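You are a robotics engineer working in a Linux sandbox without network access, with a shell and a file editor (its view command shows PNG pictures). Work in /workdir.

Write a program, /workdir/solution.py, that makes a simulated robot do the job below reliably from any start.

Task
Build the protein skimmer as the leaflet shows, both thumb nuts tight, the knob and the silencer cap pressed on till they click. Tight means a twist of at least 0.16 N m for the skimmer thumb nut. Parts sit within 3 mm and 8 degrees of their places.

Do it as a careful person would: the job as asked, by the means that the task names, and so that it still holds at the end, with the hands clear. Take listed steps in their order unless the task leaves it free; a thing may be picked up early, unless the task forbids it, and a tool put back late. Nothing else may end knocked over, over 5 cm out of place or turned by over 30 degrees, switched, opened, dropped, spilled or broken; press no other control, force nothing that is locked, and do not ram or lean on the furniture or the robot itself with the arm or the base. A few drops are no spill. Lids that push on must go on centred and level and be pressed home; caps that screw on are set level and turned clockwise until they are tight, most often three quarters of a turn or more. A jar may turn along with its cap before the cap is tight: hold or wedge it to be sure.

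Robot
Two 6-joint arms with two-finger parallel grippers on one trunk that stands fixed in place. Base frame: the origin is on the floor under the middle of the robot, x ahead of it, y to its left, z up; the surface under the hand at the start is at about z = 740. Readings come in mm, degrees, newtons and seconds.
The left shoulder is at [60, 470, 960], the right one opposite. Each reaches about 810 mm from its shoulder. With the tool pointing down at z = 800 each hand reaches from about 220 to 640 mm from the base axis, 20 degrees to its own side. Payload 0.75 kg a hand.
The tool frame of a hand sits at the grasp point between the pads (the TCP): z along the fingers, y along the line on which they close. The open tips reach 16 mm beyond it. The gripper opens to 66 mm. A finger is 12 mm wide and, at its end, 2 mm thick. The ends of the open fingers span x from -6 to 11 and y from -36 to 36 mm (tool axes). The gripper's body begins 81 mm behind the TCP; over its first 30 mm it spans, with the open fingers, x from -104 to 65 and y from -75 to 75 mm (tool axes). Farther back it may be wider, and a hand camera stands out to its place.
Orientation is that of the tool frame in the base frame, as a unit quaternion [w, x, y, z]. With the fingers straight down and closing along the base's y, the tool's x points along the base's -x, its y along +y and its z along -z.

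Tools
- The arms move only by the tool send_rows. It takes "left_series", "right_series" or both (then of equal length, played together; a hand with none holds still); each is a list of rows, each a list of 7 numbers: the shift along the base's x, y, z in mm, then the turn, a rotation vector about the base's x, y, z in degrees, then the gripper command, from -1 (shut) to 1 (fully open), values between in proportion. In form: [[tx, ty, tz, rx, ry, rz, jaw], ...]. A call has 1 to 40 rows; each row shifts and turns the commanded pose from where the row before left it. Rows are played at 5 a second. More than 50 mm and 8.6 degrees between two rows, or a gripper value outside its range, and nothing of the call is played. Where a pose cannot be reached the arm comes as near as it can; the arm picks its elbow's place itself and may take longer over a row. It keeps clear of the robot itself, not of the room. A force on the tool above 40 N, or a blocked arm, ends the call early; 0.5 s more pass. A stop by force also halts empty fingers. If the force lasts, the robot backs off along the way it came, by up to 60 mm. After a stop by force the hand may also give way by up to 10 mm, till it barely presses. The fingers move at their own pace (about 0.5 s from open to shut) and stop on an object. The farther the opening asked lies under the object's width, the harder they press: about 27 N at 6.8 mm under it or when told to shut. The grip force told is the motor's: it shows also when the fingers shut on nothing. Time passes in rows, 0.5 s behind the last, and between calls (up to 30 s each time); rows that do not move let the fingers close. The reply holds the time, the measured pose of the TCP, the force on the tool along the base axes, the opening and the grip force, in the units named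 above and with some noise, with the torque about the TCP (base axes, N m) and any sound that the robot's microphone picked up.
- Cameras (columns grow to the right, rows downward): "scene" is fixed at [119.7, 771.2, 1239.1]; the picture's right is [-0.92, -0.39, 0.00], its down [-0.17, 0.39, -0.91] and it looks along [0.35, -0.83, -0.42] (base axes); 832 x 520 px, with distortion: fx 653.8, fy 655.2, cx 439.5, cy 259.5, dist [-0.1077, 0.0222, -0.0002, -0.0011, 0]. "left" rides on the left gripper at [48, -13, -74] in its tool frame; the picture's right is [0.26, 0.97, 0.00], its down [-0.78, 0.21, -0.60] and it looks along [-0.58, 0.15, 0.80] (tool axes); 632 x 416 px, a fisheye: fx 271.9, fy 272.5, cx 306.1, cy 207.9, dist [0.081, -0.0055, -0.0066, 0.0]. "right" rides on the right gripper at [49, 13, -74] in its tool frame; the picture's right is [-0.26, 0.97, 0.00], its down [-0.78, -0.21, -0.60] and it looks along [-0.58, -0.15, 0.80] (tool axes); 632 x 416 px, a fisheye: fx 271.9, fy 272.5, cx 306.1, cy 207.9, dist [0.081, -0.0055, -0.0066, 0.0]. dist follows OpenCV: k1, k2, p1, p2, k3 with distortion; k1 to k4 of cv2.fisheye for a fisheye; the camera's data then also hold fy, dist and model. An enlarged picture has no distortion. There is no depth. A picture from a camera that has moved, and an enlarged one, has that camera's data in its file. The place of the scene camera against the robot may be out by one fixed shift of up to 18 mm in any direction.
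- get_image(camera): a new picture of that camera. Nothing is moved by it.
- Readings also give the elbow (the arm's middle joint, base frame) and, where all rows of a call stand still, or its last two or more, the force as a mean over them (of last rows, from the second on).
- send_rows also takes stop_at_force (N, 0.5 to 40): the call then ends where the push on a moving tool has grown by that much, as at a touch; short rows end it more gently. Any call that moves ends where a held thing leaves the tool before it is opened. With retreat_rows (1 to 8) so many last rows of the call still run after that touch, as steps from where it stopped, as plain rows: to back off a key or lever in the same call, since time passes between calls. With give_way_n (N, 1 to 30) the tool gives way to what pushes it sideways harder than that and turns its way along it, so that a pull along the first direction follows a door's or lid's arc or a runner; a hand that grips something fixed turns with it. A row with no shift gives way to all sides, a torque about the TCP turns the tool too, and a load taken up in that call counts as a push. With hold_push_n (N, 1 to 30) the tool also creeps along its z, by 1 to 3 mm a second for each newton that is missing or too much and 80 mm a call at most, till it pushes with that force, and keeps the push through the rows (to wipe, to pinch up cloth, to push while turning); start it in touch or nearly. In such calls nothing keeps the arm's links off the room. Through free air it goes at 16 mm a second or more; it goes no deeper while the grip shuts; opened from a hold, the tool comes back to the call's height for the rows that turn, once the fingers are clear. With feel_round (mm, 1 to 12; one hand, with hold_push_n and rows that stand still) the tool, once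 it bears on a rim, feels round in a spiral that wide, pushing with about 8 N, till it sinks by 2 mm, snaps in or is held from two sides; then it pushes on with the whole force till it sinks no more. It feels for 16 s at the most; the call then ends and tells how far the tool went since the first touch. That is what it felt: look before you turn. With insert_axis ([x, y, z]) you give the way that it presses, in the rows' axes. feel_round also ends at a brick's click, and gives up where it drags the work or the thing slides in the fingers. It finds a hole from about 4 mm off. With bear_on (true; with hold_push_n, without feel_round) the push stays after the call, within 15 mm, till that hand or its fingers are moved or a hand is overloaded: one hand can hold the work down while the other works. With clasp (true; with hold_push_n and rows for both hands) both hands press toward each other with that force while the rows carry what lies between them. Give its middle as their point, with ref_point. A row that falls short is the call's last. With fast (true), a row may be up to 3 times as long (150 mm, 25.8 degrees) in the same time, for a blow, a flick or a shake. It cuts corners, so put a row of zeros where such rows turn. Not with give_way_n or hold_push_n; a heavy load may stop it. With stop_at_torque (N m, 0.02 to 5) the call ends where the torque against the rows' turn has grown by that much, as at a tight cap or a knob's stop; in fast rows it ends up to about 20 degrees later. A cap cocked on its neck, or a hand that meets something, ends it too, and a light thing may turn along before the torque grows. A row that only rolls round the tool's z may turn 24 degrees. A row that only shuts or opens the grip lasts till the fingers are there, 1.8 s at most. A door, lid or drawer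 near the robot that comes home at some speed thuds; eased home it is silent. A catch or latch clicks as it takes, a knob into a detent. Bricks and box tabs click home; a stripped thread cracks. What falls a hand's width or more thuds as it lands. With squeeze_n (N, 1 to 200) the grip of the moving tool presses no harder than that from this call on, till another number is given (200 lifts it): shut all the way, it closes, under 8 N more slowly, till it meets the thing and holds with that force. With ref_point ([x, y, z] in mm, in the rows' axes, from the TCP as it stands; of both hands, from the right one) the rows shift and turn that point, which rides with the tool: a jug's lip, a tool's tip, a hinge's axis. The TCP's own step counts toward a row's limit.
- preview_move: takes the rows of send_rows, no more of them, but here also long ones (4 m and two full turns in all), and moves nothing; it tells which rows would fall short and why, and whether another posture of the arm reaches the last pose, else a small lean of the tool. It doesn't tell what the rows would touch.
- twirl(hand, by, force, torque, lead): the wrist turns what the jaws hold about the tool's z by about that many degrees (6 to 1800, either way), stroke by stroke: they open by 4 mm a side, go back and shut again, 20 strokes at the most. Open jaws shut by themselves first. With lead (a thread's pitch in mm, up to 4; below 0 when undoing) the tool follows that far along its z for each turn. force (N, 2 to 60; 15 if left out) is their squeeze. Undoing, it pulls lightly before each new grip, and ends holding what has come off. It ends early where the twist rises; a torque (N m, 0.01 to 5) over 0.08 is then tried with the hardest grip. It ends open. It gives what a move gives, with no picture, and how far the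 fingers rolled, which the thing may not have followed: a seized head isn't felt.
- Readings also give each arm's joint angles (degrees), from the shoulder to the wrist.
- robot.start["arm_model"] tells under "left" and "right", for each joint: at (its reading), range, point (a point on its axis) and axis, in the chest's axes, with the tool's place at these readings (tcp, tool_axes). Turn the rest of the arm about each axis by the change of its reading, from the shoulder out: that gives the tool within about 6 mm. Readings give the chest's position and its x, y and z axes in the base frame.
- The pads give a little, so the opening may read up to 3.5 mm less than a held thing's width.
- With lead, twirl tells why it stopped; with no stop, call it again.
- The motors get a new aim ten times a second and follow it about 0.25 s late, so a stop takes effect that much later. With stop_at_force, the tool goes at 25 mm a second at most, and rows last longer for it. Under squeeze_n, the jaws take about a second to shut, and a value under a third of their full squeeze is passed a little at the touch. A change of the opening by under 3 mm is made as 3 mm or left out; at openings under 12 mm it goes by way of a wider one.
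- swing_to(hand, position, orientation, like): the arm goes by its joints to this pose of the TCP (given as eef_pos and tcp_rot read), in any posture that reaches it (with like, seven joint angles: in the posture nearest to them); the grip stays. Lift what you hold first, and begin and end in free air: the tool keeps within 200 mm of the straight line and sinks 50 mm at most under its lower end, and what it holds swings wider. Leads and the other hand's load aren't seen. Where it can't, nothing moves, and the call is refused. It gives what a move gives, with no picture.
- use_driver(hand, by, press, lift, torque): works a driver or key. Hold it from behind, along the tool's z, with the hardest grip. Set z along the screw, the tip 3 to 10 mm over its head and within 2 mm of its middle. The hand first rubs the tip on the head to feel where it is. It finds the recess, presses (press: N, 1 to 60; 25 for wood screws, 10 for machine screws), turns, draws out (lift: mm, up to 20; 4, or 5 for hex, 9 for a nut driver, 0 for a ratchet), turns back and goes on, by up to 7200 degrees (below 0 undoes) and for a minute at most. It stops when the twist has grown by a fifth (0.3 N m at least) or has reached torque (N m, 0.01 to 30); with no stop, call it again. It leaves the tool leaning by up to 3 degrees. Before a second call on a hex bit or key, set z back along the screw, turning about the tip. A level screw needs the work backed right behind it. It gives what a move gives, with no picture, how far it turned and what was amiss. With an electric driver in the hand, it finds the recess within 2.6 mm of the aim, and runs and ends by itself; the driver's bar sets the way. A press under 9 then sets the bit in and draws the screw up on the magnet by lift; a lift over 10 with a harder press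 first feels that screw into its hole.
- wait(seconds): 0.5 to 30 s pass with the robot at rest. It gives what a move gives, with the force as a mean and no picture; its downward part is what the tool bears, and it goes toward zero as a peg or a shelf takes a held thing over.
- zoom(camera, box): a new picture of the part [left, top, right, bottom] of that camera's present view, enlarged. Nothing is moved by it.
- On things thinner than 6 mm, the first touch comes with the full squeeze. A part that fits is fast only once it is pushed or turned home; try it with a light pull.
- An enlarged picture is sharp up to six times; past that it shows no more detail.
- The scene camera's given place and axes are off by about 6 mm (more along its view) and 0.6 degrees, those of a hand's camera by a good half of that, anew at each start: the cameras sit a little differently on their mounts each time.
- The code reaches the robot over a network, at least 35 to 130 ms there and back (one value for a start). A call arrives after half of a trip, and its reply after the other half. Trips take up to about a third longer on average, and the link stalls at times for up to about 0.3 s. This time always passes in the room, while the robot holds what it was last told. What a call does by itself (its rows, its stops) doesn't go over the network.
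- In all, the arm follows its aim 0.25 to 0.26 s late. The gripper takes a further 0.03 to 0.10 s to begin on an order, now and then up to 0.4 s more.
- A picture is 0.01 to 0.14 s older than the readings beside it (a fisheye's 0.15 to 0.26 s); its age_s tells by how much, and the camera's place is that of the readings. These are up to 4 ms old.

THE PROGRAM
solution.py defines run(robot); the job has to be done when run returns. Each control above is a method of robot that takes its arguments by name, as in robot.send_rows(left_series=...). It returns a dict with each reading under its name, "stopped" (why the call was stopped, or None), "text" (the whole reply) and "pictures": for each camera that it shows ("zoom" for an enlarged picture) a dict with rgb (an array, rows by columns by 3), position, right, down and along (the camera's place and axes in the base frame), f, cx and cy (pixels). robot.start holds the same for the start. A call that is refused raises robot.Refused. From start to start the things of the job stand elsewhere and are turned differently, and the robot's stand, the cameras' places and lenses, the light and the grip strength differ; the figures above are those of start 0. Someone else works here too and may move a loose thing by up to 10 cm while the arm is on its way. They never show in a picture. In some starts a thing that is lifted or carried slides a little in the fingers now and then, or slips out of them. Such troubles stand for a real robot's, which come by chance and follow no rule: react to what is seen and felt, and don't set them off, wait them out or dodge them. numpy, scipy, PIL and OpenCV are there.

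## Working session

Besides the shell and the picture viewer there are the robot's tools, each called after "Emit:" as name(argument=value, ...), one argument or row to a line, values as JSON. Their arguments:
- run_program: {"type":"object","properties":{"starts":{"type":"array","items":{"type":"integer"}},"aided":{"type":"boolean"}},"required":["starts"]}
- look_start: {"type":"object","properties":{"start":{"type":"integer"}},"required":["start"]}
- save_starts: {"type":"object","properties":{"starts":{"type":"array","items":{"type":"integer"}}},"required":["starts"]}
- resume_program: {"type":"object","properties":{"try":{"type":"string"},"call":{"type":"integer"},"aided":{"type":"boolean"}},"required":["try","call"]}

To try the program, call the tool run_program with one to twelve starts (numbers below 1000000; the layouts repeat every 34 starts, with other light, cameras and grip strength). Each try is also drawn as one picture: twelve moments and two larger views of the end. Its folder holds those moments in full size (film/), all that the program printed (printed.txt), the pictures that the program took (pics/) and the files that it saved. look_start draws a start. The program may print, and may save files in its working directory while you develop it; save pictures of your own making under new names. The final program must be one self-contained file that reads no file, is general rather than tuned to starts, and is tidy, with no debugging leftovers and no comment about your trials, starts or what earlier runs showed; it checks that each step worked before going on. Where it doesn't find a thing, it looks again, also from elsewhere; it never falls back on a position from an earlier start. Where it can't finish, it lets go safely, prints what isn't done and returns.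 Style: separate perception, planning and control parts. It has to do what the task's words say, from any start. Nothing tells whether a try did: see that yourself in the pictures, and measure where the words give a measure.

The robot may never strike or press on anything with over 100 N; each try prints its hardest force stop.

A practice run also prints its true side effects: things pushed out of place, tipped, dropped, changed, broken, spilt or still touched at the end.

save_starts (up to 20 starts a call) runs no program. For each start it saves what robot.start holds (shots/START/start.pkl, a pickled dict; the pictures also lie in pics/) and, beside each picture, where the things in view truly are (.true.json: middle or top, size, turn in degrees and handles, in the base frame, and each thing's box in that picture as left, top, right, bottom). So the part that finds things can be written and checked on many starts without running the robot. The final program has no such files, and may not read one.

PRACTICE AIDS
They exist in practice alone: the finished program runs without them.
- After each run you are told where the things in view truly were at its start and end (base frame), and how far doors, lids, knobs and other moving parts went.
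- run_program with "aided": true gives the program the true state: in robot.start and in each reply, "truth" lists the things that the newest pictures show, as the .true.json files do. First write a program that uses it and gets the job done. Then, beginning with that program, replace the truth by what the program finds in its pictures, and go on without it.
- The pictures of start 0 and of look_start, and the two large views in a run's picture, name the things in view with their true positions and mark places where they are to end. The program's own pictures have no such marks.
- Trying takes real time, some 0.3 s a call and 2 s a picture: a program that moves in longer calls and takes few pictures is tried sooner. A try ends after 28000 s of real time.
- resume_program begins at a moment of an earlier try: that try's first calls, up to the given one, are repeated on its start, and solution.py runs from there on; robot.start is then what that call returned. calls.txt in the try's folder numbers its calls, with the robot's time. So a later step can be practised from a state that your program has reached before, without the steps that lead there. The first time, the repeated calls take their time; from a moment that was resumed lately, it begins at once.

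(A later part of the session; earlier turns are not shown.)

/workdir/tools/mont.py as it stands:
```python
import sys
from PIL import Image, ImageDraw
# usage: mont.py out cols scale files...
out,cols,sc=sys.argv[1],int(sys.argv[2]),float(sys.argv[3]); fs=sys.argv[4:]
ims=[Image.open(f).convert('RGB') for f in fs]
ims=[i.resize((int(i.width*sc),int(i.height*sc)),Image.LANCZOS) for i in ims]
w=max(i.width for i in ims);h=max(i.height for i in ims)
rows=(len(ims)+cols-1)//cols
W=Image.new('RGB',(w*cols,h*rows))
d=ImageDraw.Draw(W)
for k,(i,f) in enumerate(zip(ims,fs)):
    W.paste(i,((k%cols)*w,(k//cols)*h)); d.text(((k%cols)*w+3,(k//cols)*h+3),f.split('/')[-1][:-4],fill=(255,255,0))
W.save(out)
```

View /tmp/m.png

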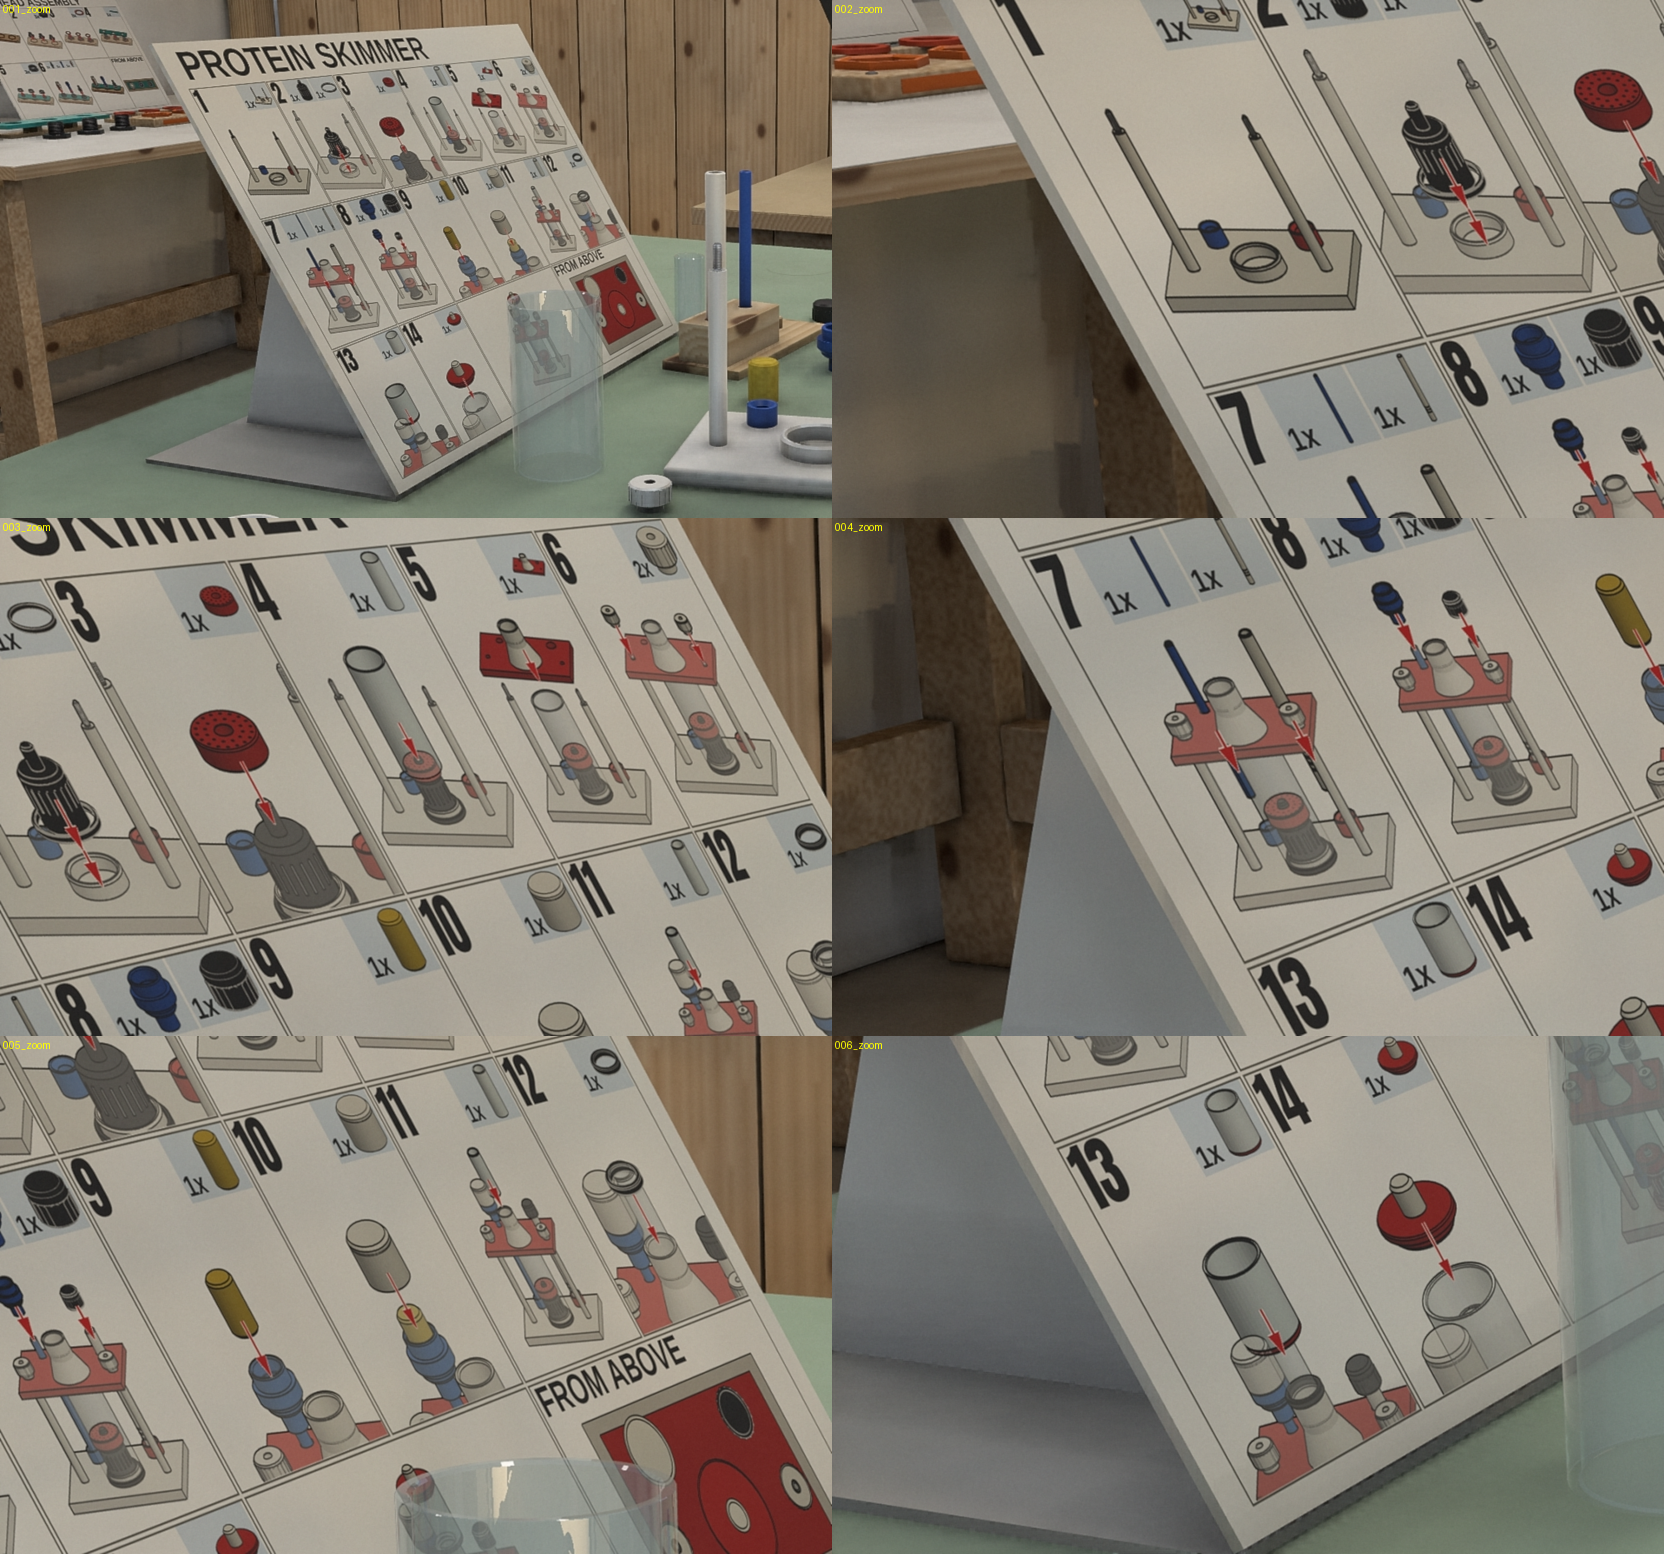

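```bash
cd /workdir; python3 tools/mont.py /tmp/m.png 2 1 runs/002_start3/pics/00[7-9]_zoom.png runs/002_start3/pics/01[0-2]_zoom.png
python3 - <<'E'
import pickle,json,numpy as np
np.set_printoptions(precision=2,suppress=True)
for i in range(20):
    s=pickle.load(open(f'/workdir/shots/{i}/start.pkl','rb'))
    p=s['pictures']
    b=[t for t in json.load(open(f'/workdir/shots/{i}/pics/000_scene.true.json'))['things'] if t['name']=='skimmer base'][0]
    print(i,p['scene']['position'],p['scene']['f'],p['scene']['rgb'].shape,p['left']['f'],p['left'].get('model'),p['left']['rgb'].shape,s['chest position'],s['arm_model']['left']['point'][1],b['centre'],b['yaw'],b['foot_top_z'])
E
```

```text
0 [ 119.7  771.2 1239.1] 653.8 (520, 832, 3) 271.9 fisheye (416, 632, 3) [0.0, -0.1, 960.2] [60.0, 470.0, 0.0] [492.0, -105.0, 812.0] -7.0 [740.0, 884.0]
1 [ 169.  -828.2 1204.8] 626.4 (520, 832, 3) 271.9 fisheye (416, 632, 3) [-0.1, 0.0, 960.0] [60.0, 470.0, 0.0] [538.0, 33.0, 812.0] 89.0 [740.0, 884.0]
2 [ 254.5  748.4 1249.2] 555.4 (520, 832, 3) 271.9 fisheye (416, 632, 3) [-0.0, -0.1, 959.7] [60.0, 470.0, 0.0] [423.0, 88.0, 812.0] 179.0 [740.0, 884.0]
3 [ 149.4  777.3 1052.6] 664.0 (520, 832, 3) 271.9 fisheye (416, 632, 3) [-0.1, 0.1, 959.9] [60.0, 470.0, 0.0] [405.0, 3.0, 812.0] -170.0 [740.0, 884.0]
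4 [  27.3 1263.3 1157.3] 664.2 (520, 832, 3) 271.9 fisheye (416, 632, 3) [-0.1, -0.1, 960.0] [60.0, 470.0, 0.0] [593.0, 61.0, 812.0] 92.0 [740.0, 884.0]
5 [  61.9 -750.3 1193.2] 664.2 (520, 832, 3) 271.9 fisheye (416, 632, 3) [-0.0, -0.1, 960.2] [60.0, 470.0, 0.0] [538.0, 32.0, 812.0] -93.0 [740.0, 884.0]
6 [ 162.3 1295.3 1380.4] 664.2 (520, 832, 3) 271.9 fisheye (416, 632, 3) [0.0, -0.0, 960.1] [60.0, 470.0, 0.0] [372.0, -61.0, 812.0] -68.0 [740.0, 884.0]
7 [ 256.9 -853.8 1141.1] 664.2 (520, 832, 3) 271.9 fisheye (416, 632, 3) [0.0, -0.1, 959.9] [60.0, 470.0, 0.0] [451.0, 8.0, 812.0] -97.0 [740.0, 884.0]
8 [ 121.9 1120.7 1351.6] 664.2 (520, 832, 3) 271.9 fisheye (416, 632, 3) [-0.0, -0.1, 960.0] [60.0, 470.0, 0.0] [505.0, 9.0, 812.0] 92.0 [740.0, 884.0]
9 [ 130.5 -868.6 1189.8] 664.2 (520, 832, 3) 271.9 fisheye (416, 632, 3) [-0.0, 0.0, 959.8] [60.0, 470.0, 0.0] [477.0, -28.0, 812.0] -178.0 [740.0, 884.0]
10 [  45.7  654.7 1137. ] 664.2 (520, 832, 3) 271.9 fisheye (416, 632, 3) [-0.1, 0.0, 959.8] [60.0, 470.0, 0.0] [484.0, -45.0, 812.0] -86.0 [740.0, 884.0]
11 [ 197.4  834.7 1267.6] 651.9 (520, 832, 3) 271.9 fisheye (416, 632, 3) [0.0, -0.1, 960.1] [60.0, 470.0, 0.0] [402.0, -51.0, 812.0] 89.0 [740.0, 884.0]
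12 [ 132.1 -742.4 1147. ] 664.2 (520, 832, 3) 271.9 fisheye (416, 632, 3) [-0.1, 0.2, 960.0] [60.0, 470.0, 0.0] [469.0, 65.0, 812.0] -2.0 [740.0, 884.0]
13 [ 122.8 -786.6 1230.3] 578.4 (520, 832, 3) 271.9 fisheye (416, 632, 3) [-0.1, 0.1, 960.1] [60.0, 470.0, 0.0] [462.0, 39.0, 812.0] -100.0 [740.0, 884.0]
14 [ 124.   784.7 1250.8] 630.9 (520, 832, 3) 271.9 fisheye (416, 632, 3) [-0.0, -0.1, 960.0] [60.0, 470.0, 0.0] [450.0, 48.0, 812.0] 93.0 [740.0, 884.0]
15 [ 317.8 -979.2 1137.2] 640.0 (520, 832, 3) 271.9 fisheye (416, 632, 3) [-0.1, 0.0, 960.0] [60.0, 470.0, 0.0] [460.0, -82.0, 812.0] -92.0 [740.0, 884.0]
16 [ 146.8  782.3 1170.5] 593.2 (520, 832, 3) 271.9 fisheye (416, 632, 3) [-0.0, -0.0, 960.0] [60.0, 470.0, 0.0] [489.0, 31.0, 812.0] -179.0 [740.0, 884.0]
17 [ 161.9 -938.7 1222.4] 621.1 (520, 832, 3) 271.9 fisheye (416, 632, 3) [-0.1, 0.0, 960.0] [60.0, 470.0, 0.0] [460.0, -67.0, 812.0] -95.0 [740.0, 884.0]
18 [  265.6 -1165.6  1265.8] 664.2 (520, 832, 3) 271.9 fisheye (416, 632, 3) [-0.1, 0.1, 960.0] [60.0, 470.0, 0.0] [492.0, 43.0, 812.0] -89.0 [740.0, 884.0]
19 [  110.4 -1137.8  1240.3] 664.2 (520, 832, 3) 271.9 fisheye (416, 632, 3) [-0.1, -0.2, 960.0] [60.0, 470.0, 0.0] [449.0, 26.0, 812.0] -91.0 [740.0, 884.0]
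```

View /tmp/m.png

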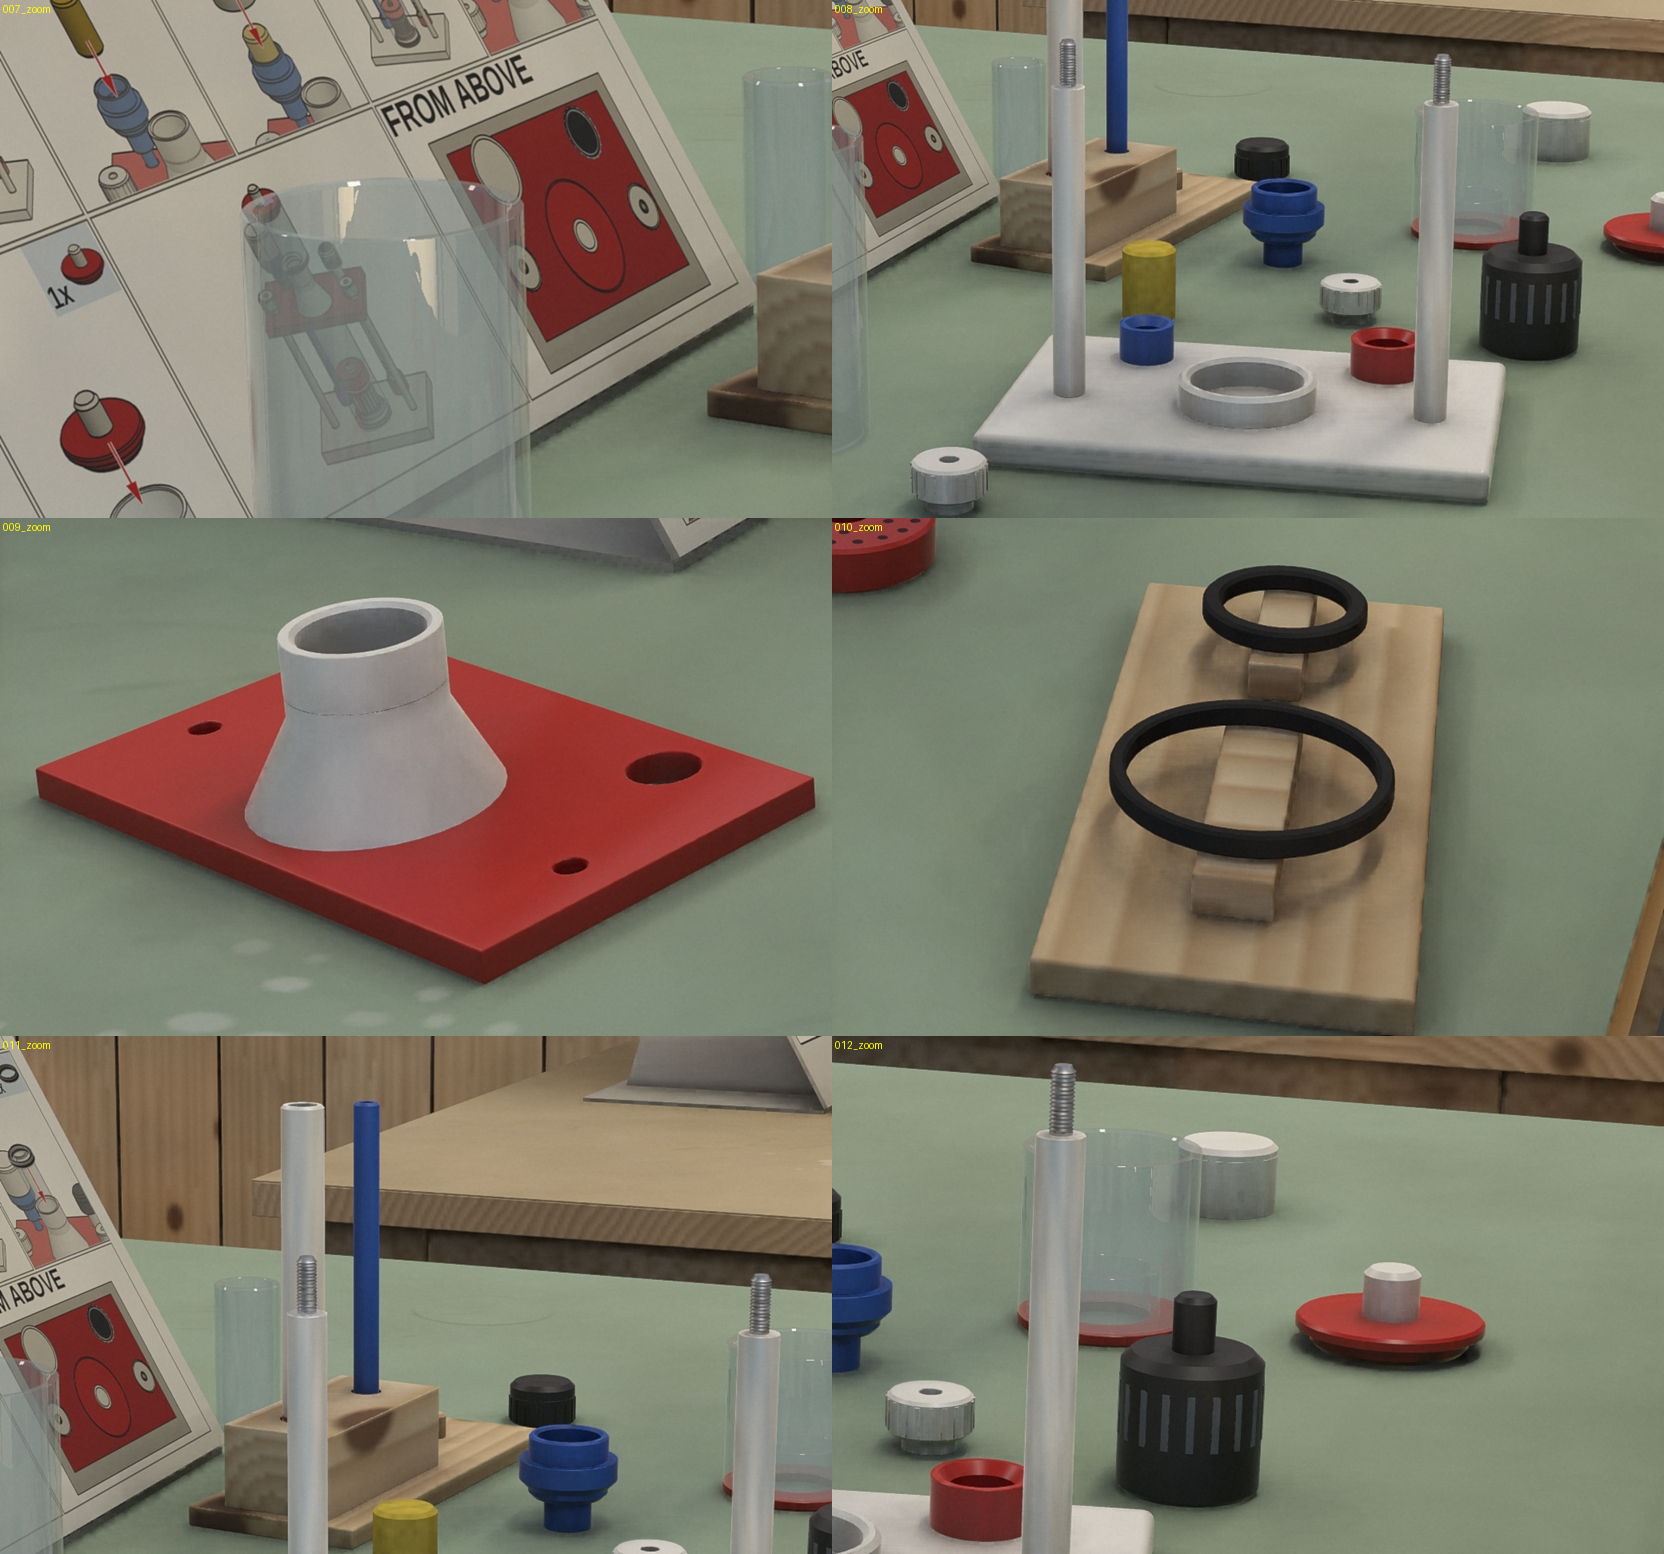

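```bash
cd /workdir; cat > solution.py <<'E'
import time, os, sys
import numpy as np
from scipy.spatial.transform import Rotation as Ro
np.set_printoptions(precision=2,suppress=True,linewidth=200)
def show(tag,r,h='left'):
    q=r[h+'_tcp_rot']; R=Ro.from_quat([q[1],q[2],q[3],q[0]])
    rv=(R*Ro.from_quat([0,1,0,0]).inv()).as_rotvec(degrees=True)
    print(tag,r['time'],np.array(r[h+'_eef_pos']),rv,np.array(r[h+'_force']),np.array(r[h+'_ft_torque']),r[h+'_grip_width'],r[h+'_joint angles'],r['stopped'],list(r.get('pictures',{}).keys()))
def run(robot):
    print(os.getcwd(), os.cpu_count())
    t=time.time(); a=np.random.rand(1000,1000); a@a; print('mm',time.time()-t)
    show('s',robot.start)
    def go(tag,rows,**k):
        t=time.time()
        r=robot.send_rows(left_series=rows,**k); show(tag+' %.1fs'%(time.time()-t),r); return r
    r=go('zero',[[0,0,0,0,0,0,1]]); print(r['text'])
    go('zero',[[0,0,0,0,0,0,1]])
    r=go('x+100',[[25,0,0,0,0,0,1]]*4); print(r['text'])
    go('zero',[[0,0,0,0,0,0,1]])
    go('z-100',[[0,0,-25,0,0,0,1]]*4)
    r=go('zero',[[0,0,0,0,0,0,1]]*3); print(r['text'])
    for ax in range(3):
        for d in (1,1,1,1,1,1,-1,-1,-1,-1,-1,-1,-1,-1):
            row=[0,0,0,0,0,0,1]; row[ax]=d
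            go('xyz'[ax]+str(d),[row])
    t=time.time(); r=robot.get_image(camera='left'); print(time.time()-t,r['text'],r.keys(),[x['name'] for x in r.get('truth',[])])
    for box in ([0,0,632,416],[150,60,470,270],[250,100,355,170],[200,50,400,350]):
        t=time.time(); r=robot.zoom(camera='left',box=box); print(time.time()-t,r['text'],{k:(v if k!='rgb' else v.shape) for k,v in r['pictures']['zoom'].items()})
    r=robot.preview_move(left_series=[[300,0,0,0,0,0,1],[300,0,0,0,0,0,1]]); print(r)
    r=robot.wait(seconds=1); print(r['text'])
    go('shut',[[0,0,0,0,0,0,-1]])
    r=robot.get_image(camera='left')
    r=robot.zoom(camera='left',box=[150,60,470,270])
    r=robot.get_image(camera='scene')
E
```

```text
(no output)
```

Emit:
run_program(
  starts=[3],
  aided=true,
)

```text
start 3: the program ran to its end; ended at 43 s after 59 calls; force stops 0; side effects: none; picture: runs/003_start3/film.png
truly, at the start (base frame, mm): skimmer base middle [405.0, 3.0, 812.0], turned -170.0 degrees; large seal middle [278.0, 281.0, 759.0], turned -80.0 degrees; skimmer pump middle [330.0, -129.0, 768.0], turned -18.0 degrees; bubble plate middle [416.0, 174.0, 746.0], turned 84.0 degrees; body tube middle [558.0, 72.0, 795.0], turned 22.0 degrees; cone plate middle [585.0, 306.0, 765.0], turned 169.0 degrees; outlet pipe middle [556.0, -178.0, 823.0], turned -96.0 degrees; air pipe middle [550.0, -228.0, 820.0], turned -96.0 degrees; air silencer middle [461.0, -208.0, 758.0], turned 146.0 degrees; silencer foam middle [487.0, -105.0, 756.0], turned 20.0 degrees; neck tube middle [632.0, -297.0, 772.0], turned -82.0 degrees; small seal middle [292.0, 203.0, 759.0], turned -80.0 degrees; collection cup middle [392.0, -288.0, 770.0], turned -70.0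 degrees; cup lid middle [301.0, -297.0, 753.0], turned -97.0 degrees; skimmer thumb nut middle [474.0, 114.0, 748.0], turned 1.0 degrees; skimmer thumb nut middle [408.0, -137.0, 748.0], turned -145.0 degrees
truly, at the end (base frame, mm): skimmer base middle [405.0, 3.0, 812.0], turned -170.0 degrees; large seal middle [278.0, 281.0, 759.0], turned -80.0 degrees; skimmer pump middle [330.0, -129.0, 768.0], turned -18.0 degrees; bubble plate middle [416.0, 174.0, 746.0], turned 84.0 degrees; body tube middle [558.0, 72.0, 795.0], turned 22.0 degrees; cone plate middle [585.0, 306.0, 765.0], turned 169.0 degrees; outlet pipe middle [556.0, -178.0, 823.0], turned -96.0 degrees; air pipe middle [550.0, -228.0, 820.0], turned -96.0 degrees; air silencer middle [461.0, -208.0, 758.0], turned 146.0 degrees; silencer foam middle [487.0, -105.0, 756.0], turned 20.0 degrees; neck tube middle [632.0, -297.0, 772.0], turned -82.0 degrees; small seal middle [292.0, 203.0, 759.0], turned -80.0 degrees; collection cup middle [392.0, -288.0, 770.0], turned -70.0 degrees; cup lid middle [301.0, -297.0, 753.0], turned -97.0 degrees; skimmer thumb nut middle [474.0, 114.0, 748.0], turned 1.0 degrees; skimmer thumb nut middle [408.0, -137.0, 748.0], turned -145.0 degrees
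.0]}, {'name': 'cone plate', 'centre': [585.0, 306.0, 765.0], 'size': [160.0, 98.0, 50.0], 'yaw': 169.0, 'tilt': 0, 'foot_top_z': [740.0, 790.0]}, {'name': 'outlet pipe', 'centre': [556.0, -178.0, 823.0], 'size': [16.0, 16.0, 150.0], 'yaw': -96.0, 'tilt': 0, 'foot_top_z': [748.0, 898.0]}, {'name': 'air pipe', 'centre': [550.0, -228.0, 820.0], 'size': [10.0, 10.0, 145.0], 'yaw': -96.0, 'tilt': 0, 'foot_top_z': [748.0, 893.0]}, {'name': 'air silencer', 'centre': [461.0, -208.0, 758.0], 'size': [37.0, 37.0, 36.0], 'yaw': 146.0, 'tilt': 0, 'foot_top_z': [740.0, 776.0]}, {'name': 'silencer foam', 'centre': [487.0, -105.0, 756.0], 'size': [22.0, 22.0, 32.0], 'yaw': 20.0, 'tilt': 0, 'foot_top_z': [740.0, 772.0]}, {'name': 'neck tube', 'centre': [632.0, -297.0, 772.0], 'size': [28.0, 28.0, 64.0], 'yaw': -82.0, 'tilt': 0, 'foot_top_z': [740.0, 804.0]}, {'name': 'small seal', 'centre': [292.0, 203.0, 759.0], 'size': [38.0, 38.0, 5.0], 'yaw': -80.0, 'tilt': 0, 'foot_top_z': [757.0, 762.0]}, {'name': 'collection cup', 'centre': [392.0, -288.0, 770.0], 'size': [58.0, 58.0, 60.0], 'yaw': -70.0, 'tilt': 0, 'foot_top_z': [740.0, 800.0]}, {'name': 'cup lid', 'centre': [301.0, -297.0, 753.0], 'size': [60.0, 60.0, 26.0], 'yaw': -97.0, 'tilt': 0, 'foot_top_z': [740.0, 766.0]}, {'name': 'skimmer thumb nut', 'centre': [474.0, 114.0, 748.0], 'size': [25.0, 24.0, 17.0], 'yaw': 1.0, 'tilt': 0, 'foot_top_z': [740.0, 757.0]}, {'name': 'skimmer thumb nut', 'centre': [408.0, -137.0, 748.0], 'size': [25.0, 24.0, 17.0], 'yaw': -145.0, 'tilt': 0, 'foot_top_z': [740.0, 757.0]}], 'pictures': {}}
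time: 41.9
left_eef_pos: [442.7, 74.0, 903.2]
left_tcp_rot: [-0.004, 0.002, 1.0, 0.004]
left_force: [-1.8, 3.3, 1.1]
left_mean force: [-2.07, 2.81, 1.29]
left_ft_torque: [0.02, 0.04, -0.07]
left_grip_width: 66.0
left_gripper_force: 0.0
left_joint angles: [46.0, 45.0, 0.0, 50.2, 0.0, 85.5, 45.8]
left_elbow: [236.9, 287.0, 1130.1]
right_eef_pos: [379.0, -294.5, 988.4]
right_tcp_rot: [-0.009, -0.002, 1.0, -0.007]
right_force: [-0.4, 0.1, 0.1]
right_mean force: [-0.18, -0.14, -0.12]
right_ft_torque: [0.04, -0.03, 0.03]
right_grip_width: 66.0
right_gripper_force: 0.2
right_joint angles: [28.9, 3.2, 0.0, 99.9, -0.2, 78.2, 28.7]
right_elbow: [126.9, -433.1, 1256.0]
chest position: [-0.1, 0.1, 959.9]
chest axes: [[1.0, 0.0, 0.0], [0.0, 1.0, 0.0], [0.0, 0.0, 1.0]]
shut 0.7s 43.1 [442.3  74.4 900.8] [ 0.57  0.46 -0.23] [ 3.2 -1.4  1.2] [ 0.01  0.05 -0.07] 0.0 [46.0, 45.0, 0.0, 50.6, 0.0, 85.1, 45.8] None []
```

```bash
cd /workdir; grep -v "^left_\|^right_\|^chest\|^time" runs/003_start3/printed.txt | cut -c1-330; ls runs/003_start3/pics; python3 tools/mont.py /tmp/m.png 3 0.9 $(ls runs/003_start3/pics/*.png | tail -n +4)
```

```text
/workdir/runs/003_start3 2
mm 0.050005197525024414
s 0.0 [ 345.6   73.6 1002.1] [ 1.03  0.69 -0.23] [0.5 0.3 0.1] [ 0.04 -0.03 -0.04] 66.0 [54.3, 27.9, 0.0, 61.3, 0.0, 92.1, 54.0] None ['scene', 'right', 'left']
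zero 0.5s 0.8 [ 345.8   73.3 1002.1] [ 0.92  0.57 -0.23] [ 3.9 -4.7  2.3] [ 0.06  0.09 -0.02] 66.0 [54.3, 27.9, 0.0, 61.3, 0.0, 92.0, 54.1] None []
left joints allow a turn about the tool's z of: [230.0, -120.0]
zero 0.5s 1.6 [ 345.8   73.3 1002.1] [ 0.92  0.57 -0.23] [ 3.3 -4.7  1.6] [ 0.04  0.08 -0.04] 66.0 [54.3, 27.9, 0.0, 61.3, 0.0, 92.0, 54.1] None []
x+100 0.9s 3.1 [ 442.5   71.9 1002.8] [ 0.46  0.46 -0.11] [-6.6  6.3 -1.5] [-0.05  0.03  0.1 ] 66.0 [46.1, 52.5, 0.0, 16.6, 0.0, 111.6, 46.0] None []
left joints allow a turn about the tool's z of: [220.0, -130.0]
zero 0.5s 3.9 [441.8  72.7 999.1] [ 1.03  1.03 -0.11] [-6.   5.7 -2.1] [-0.1  -0.03  0.07] 66.0 [46.1, 53.1, 0.0, 16.3, 0.0, 112.2, 46.0] None []
z-100 1.0s 5.3 [440.   74.3 886.5] [ 1.83  1.83 -0.23] [ 12.5 -13.9  -1.4] [-0.03  0.02  0.08] 66.0 [46.1, 46.8, 0.0, 50.0, 0.0, 85.7, 45.9] None []
zero 1.1s 6.5 [440.5  74.  889.3] [ 1.37  1.26 -0.23] [ 11.9 -13.1   0.5] [0.05 0.08 0.06] 66.0 [46.1, 46.4, 0.0, 50.3, 0.0, 85.3, 45.9] None []
left joints allow a turn about the tool's z of: [220.0, -130.0]
x1 0.5s 7.3 [440.   74.6 889.5] [ 1.49  1.49 -0.23] [ 0.9 -1.6 -2.5] [-0.05 -0.04  0.08] 66.0 [46.1, 46.3, 0.0, 50.4, 0.0, 85.5, 45.9] None []
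x1 0.5s 8.1 [440.4  74.6 891.2] [ 1.49  1.49 -0.23] [-4.2  3.7 -2.8] [-0.07 -0.01  0.07] 66.0 [46.1, 46.3, 0.0, 50.2, 0.0, 85.7, 45.8] None []
x1 0.5s 8.9 [440.6  74.9 892.4] [ 1.49  1.37 -0.23] [-5.3  4.6 -3.2] [-0.09 -0.05  0.07] 66.0 [46.1, 46.2, 0.0, 49.9, 0.0, 85.9, 45.8] None []
x1 0.5s 9.7 [442.6  74.8 894.8] [ 1.26  1.26 -0.23] [-7.7  6.8 -2.8] [-0.1  -0.01  0.1 ] 66.0 [45.9, 46.2, 0.0, 49.6, 0.0, 86.1, 45.6] None []
x1 0.5s 10.4 [443.2  74.8 897. ] [ 1.26  1.15 -0.34] [-8.   7.4 -2.1] [-0.09 -0.05  0.07] 66.0 [45.9, 46.2, 0.0, 49.2, 0.0, 86.3, 45.6] None []
x1 0.9s 11.2 [444.3  73.9 900.5] [ 0.92  0.92 -0.34] [-10.9  11.1  -2.1] [-0.06 -0.05  0.11] 66.0 [45.9, 46.2, 0.0, 48.5, 0.0, 86.6, 45.6] None []
x-1 0.6s 12.0 [444.4  73.9 900.6] [ 0.92  0.92 -0.34] [-9.   7.2 -2.3] [-0.08 -0.02  0.04] 66.0 [45.9, 46.2, 0.0, 48.5, 0.0, 86.6, 45.6] None []
x-1 0.6s 12.8 [445.1  73.1 900.6] [ 0.8   0.8  -0.34] [ 5.7 -6.6  1.9] [0.03 0.07 0.05] 66.0 [45.9, 46.2, 0.0, 48.4, 0.0, 86.5, 45.6] None []
x-1 0.6s 13.6 [444.5  73.9 898.7] [ 1.03  0.92 -0.23] [ 7.1 -8.5  1. ] [0.05 0.07 0.  ] 66.0 [45.9, 46.2, 0.0, 48.8, 0.0, 86.3, 45.6] None []
x-1 0.5s 14.4 [443.5  75.1 893.8] [ 1.15  1.15 -0.23] [  9.7 -10.7   0.4] [ 0.07  0.07 -0.02] 66.0 [45.9, 46.3, 0.0, 49.6, 0.0, 85.9, 45.6] None []
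x-1 0.6s 15.2 [443.4  75.2 893.4] [ 1.26  1.26 -0.23] [ 10.7 -11.1   1.1] [ 0.05  0.09 -0.05] 66.0 [45.9, 46.3, 0.0, 49.7, 0.0, 85.8, 45.6] None []
x-1 0.5s 15.9 [441.9  76.2 890.6] [ 1.49  1.37 -0.23] [ 13.1 -13.5  -0.5] [ 0.05  0.06 -0.03] 66.0 [45.9, 46.2, 0.0, 50.4, 0.0, 85.5, 45.6] None []
x-1 0.8s 16.7 [441.7  76.3 890.7] [ 1.49  1.37 -0.23] [ 13.5 -13.   -0.3] [ 0.03  0.07 -0.06] 66.0 [45.9, 46.1, 0.0, 50.5, 0.0, 85.4, 45.6] None []
x-1 0.5s 17.5 [441.3  77.2 892. ] [ 1.49  1.37 -0.23] [ 14.1 -13.4   0. ] [ 0.07  0.08 -0.1 ] 66.0 [45.9, 45.8, 0.0, 50.8, 0.0, 85.4, 45.6] None []
y1 0.5s 18.3 [441.2  77.2 892. ] [ 1.49  1.37 -0.23] [ 13.6 -13.4  -0.7] [ 0.03  0.09 -0.11] 66.0 [45.9, 45.8, 0.0, 50.9, 0.0, 85.4, 45.6] None []
y1 0.5s 19.1 [440.9  77.3 891.1] [ 1.49  1.37 -0.23] [ 12.4 -13.1   0.3] [ 0.04  0.09 -0.06] 66.0 [45.9, 45.7, 0.0, 51.2, 0.0, 85.1, 45.6] None []
y1 0.5s 19.8 [440.1  78.1 892. ] [ 1.49  1.37 -0.23] [ 12.  -13.3  -0.1] [ 0.05  0.09 -0.02] 66.0 [45.9, 45.3, 0.0, 51.7, 0.0, 85.0, 45.6] None []
y1 0.5s 20.6 [439.5  79.  891.2] [ 1.49  1.37 -0.23] [ 12.6 -13.5  -0.1] [0.06 0.09 0.01] 66.0 [45.9, 45.1, 0.0, 52.3, 0.0, 84.7, 45.6] None []
y1 0.6s 21.5 [439.   79.5 891.4] [ 1.49  1.37 -0.23] [ 12.3 -13.   -1.3] [0.03 0.08 0.05] 66.0 [45.9, 44.9, 0.0, 52.6, 0.0, 84.6, 45.6] None []
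y1 1.0s 22.2 [438.4  79.9 890.8] [ 1.49  1.37 -0.23] [ 12.  -13.   -0.2] [0.06 0.05 0.03] 66.0 [45.9, 44.7, 0.0, 53.1, 0.0, 84.3, 45.6] None []
y-1 0.6s 23.1 [438.4  80.  890.9] [ 1.49  1.37 -0.23] [ 7.5 -8.8 -2.6] [-0.09 -0.05  0.08] 66.0 [45.9, 44.7, 0.0, 53.1, 0.0, 84.2, 45.6] None []
y-1 0.6s 23.9 [437.8  80.9 891.1] [ 1.72  1.6  -0.23] [-1.9  1.9 -3.6] [-0.08 -0.08  0.02] 66.0 [45.9, 44.7, 0.0, 53.2, 0.0, 84.5, 45.6] None []
y-1 0.6s 24.7 [437.9  80.6 892.5] [ 1.6   1.49 -0.23] [-3.9  2.8 -2.9] [-0.09 -0.05  0.  ] 66.0 [45.9, 44.6, 0.0, 52.9, 0.0, 84.7, 45.6] None []
y-1 0.6s 25.4 [439.1  79.5 895.3] [ 1.37  1.26 -0.23] [-5.1  6.4 -3.3] [-0.09 -0.04 -0.06] 66.0 [45.9, 44.6, 0.0, 52.5, 0.0, 84.8, 45.6] None []
y-1 0.6s 26.2 [439.5  79.1 896. ] [ 1.26  1.26 -0.23] [-4.8  7.5 -1.7] [-0.09 -0.05 -0.05] 66.0 [45.9, 44.6, 0.0, 52.3, 0.0, 84.9, 45.6] None []
y-1 0.7s 27.0 [439.9  78.6 897.7] [ 1.15  1.03 -0.23] [-7.5  8.1 -2.2] [-0.1  -0.06 -0.1 ] 66.0 [45.9, 44.6, 0.0, 52.0, 0.0, 85.0, 45.6] None []
y-1 0.9s 27.8 [441.   77.2 901.8] [ 0.92  0.8  -0.23] [-11.  11.  -1.] [-0.07 -0.07 -0.14] 66.0 [45.9, 44.6, 0.0, 51.3, 0.0, 85.3, 45.6] None []
y-1 0.5s 28.6 [441.4  76.7 902. ] [ 0.8   0.8  -0.11] [-10.8  12.6  -1.9] [-0.07 -0.05 -0.08] 66.0 [45.9, 44.7, 0.0, 51.0, 0.0, 85.5, 45.7] None []
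z1 0.5s 29.4 [441.7  76.1 903.2] [ 0.8   0.8  -0.11] [-10.8  11.6  -1.9] [-0.09 -0.05 -0.14] 66.0 [45.9, 44.8, 0.0, 50.4, 0.0, 85.9, 45.7] None []
z1 0.5s 30.2 [441.7  76.  903.3] [ 0.8   0.69 -0.11] [-7.9  9.3 -1.4] [-0.06 -0.03 -0.07] 66.0 [45.9, 44.9, 0.0, 50.4, 0.0, 85.9, 45.7] None []
z1 0.5s 31.0 [441.6  76.2 904.2] [ 0.92  0.92 -0.11] [-9.   9.4 -2. ] [-0.08 -0.04 -0.09] 66.0 [45.9, 44.9, 0.0, 50.2, 0.0, 86.2, 45.7] None []
z1 0.5s 31.8 [441.4  76.3 904.2] [ 1.03  0.92 -0.11] [-7.4  8.4 -1.6] [-0.08 -0.06 -0.11] 66.0 [45.9, 44.9, 0.0, 50.2, 0.0, 86.3, 45.7] None []
z1 0.5s 32.6 [441.1  76.5 904.3] [ 1.15  1.03 -0.11] [-7.6  8.2 -2.4] [-0.07 -0.05 -0.08] 66.0 [45.9, 44.9, 0.0, 50.2, 0.0, 86.4, 45.7] None []
z1 1.0s 33.3 [441.1  76.4 904.4] [ 1.15  1.03 -0.11] [-5.6  7.5 -3. ] [-0.09 -0.05 -0.09] 66.0 [45.9, 44.9, 0.0, 50.2, 0.0, 86.4, 45.7] None []
z-1 0.6s 34.1 [441.1  76.3 904.5] [ 1.03  1.03 -0.23] [-6.9  7.  -2.9] [-0.08 -0.09 -0.08] 66.0 [45.9, 44.9, 0.0, 50.2, 0.0, 86.4, 45.7] None []
z-1 0.6s 34.9 [441.1  76.2 904.5] [ 1.03  0.92 -0.23] [-5.9  7.  -1.8] [-0.03  0.02 -0.05] 66.0 [45.9, 44.9, 0.0, 50.1, 0.0, 86.4, 45.7] None []
z-1 0.6s 35.7 [441.8  75.3 904.6] [ 0.8   0.69 -0.23] [ 0.2 -0.2  0.3] [ 0.03  0.07 -0.04] 66.0 [45.9, 44.9, 0.0, 50.1, 0.0, 86.1, 45.7] None []
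z-1 0.5s 36.5 [441.9  75.1 904.5] [ 0.69  0.57 -0.23] [-1.2  2.1  1.3] [ 0.06  0.07 -0.1 ] 66.0 [46.0, 44.9, 0.0, 50.1, 0.0, 86.0, 45.7] None []
z-1 0.5s 37.2 [441.9  75.1 904.4] [ 0.69  0.69 -0.23] [-1.2  3.   1.1] [ 0.04  0.04 -0.12] 66.0 [46.0, 44.9, 0.0, 50.1, 0.0, 86.0, 45.7] None []
z-1 0.5s 38.0 [442.3  74.6 904.5] [ 0.57  0.57 -0.23] [-0.6  2.5  1.4] [ 0.09  0.06 -0.09] 66.0 [46.0, 44.9, 0.0, 50.1, 0.0, 85.8, 45.7] None []
z-1 1.0s 38.8 [442.9  74.1 903.7] [ 0.46  0.46 -0.23] [-2.9  2.9  1.8] [-0.05  0.   -0.12] 66.0 [46.0, 44.9, 0.0, 50.2, 0.0, 85.5, 45.7] None []
z-1 0.5s 39.6 [442.8  74.  903.6] [ 0.46  0.46 -0.23] [-2.8  1.7  2.1] [ 0.03  0.05 -0.08] 66.0 [46.0, 44.9, 0.0, 50.2, 0.0, 85.5, 45.7] None []
1.1417732238769531 taken dict_keys(['stopped', 'text', 'taken', 'truth', 'pictures']) ['skimmer base', 'large seal', 'skimmer pump', 'bubble plate', 'body tube', 'cone plate', 'outlet pipe', 'air pipe', 'air silencer', 'silencer foam', 'neck tube', 'small seal', 'collection cup', 'cup lid', 'skimmer thumb nut', 'skimmer thumb nu
0.9140841960906982 0.54 times; it has an f, cx and cy of its own {'position': array([394.3,  60.2, 977.6]), 'right': array([-0.25,  0.97,  0.01]), 'down': array([0.78, 0.2 , 0.59]), 'along': array([ 0.57,  0.16, -0.81]), 'f': 147.3, 'cx': 315.8, 'cy': 315.8, 'age_s': 0.213, 'rgb': (632, 632, 3)}
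0.9859020709991455 1.64 times; it has an f, cx and cy of its own {'position': array([394.2,  60.1, 977.6]), 'right': array([-0.25,  0.97,  0.01]), 'down': array([0.78, 0.2 , 0.59]), 'along': array([ 0.57,  0.16, -0.81]), 'f': 446.4, 'cx': 306.3, 'cy': 405.4, 'age_s': 0.213, 'rgb': (632, 632, 3)}
0.8138453960418701 5.72 times; it has an f, cx and cy of its own {'position': array([394.2,  60.1, 977.6]), 'right': array([-0.25,  0.97,  0.01]), 'down': array([0.78, 0.2 , 0.59]), 'along': array([ 0.57,  0.16, -0.81]), 'f': 1554.5, 'cx': 338.1, 'cy': 748.9, 'age_s': 0.213, 'rgb': (632, 632, 3)}
0.8029890060424805 1.86 times; it has an f, cx and cy of its own {'position': array([394.2,  60.1, 977.6]), 'right': array([-0.25,  0.97,  0.01]), 'down': array([0.78, 0.2 , 0.59]), 'along': array([ 0.57,  0.16, -0.81]), 'f': 505.9, 'cx': 329.9, 'cy': 335.5, 'age_s': 0.236, 'rgb': (632, 632, 3)}
{'stopped': None, 'text': 'left hand would fall short: row 1, 2 (row 1: the arm is stretched; short by 249.0 mm and 0.0 degrees; no clear posture reaches the last pose from here)', 'left hand would fall short': 'row 1, 2 (row 1: the arm is stretched; short by 249.0 mm and 0.0 degrees; no clear posture reaches the last pose from 
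shut 0.7s 43.1 [442.3  74.4 900.8] [ 0.57  0.46 -0.23] [ 3.2 -1.4  1.2] [ 0.01  0.05 -0.07] 0.0 [46.0, 45.0, 0.0, 50.6, 0.0, 85.1, 45.8] None []
000_left.json
000_left.png
000_right.json
000_right.png
000_scene.json
000_scene.png
056_left.json
056_left.png
057_zoom.json
057_zoom.png
058_zoom.json
058_zoom.png
059_zoom.json
059_zoom.png
060_zoom.json
060_zoom.png
065_left.json
065_left.png
066_zoom.json
066_zoom.png
067_scene.json
067_scene.png
```

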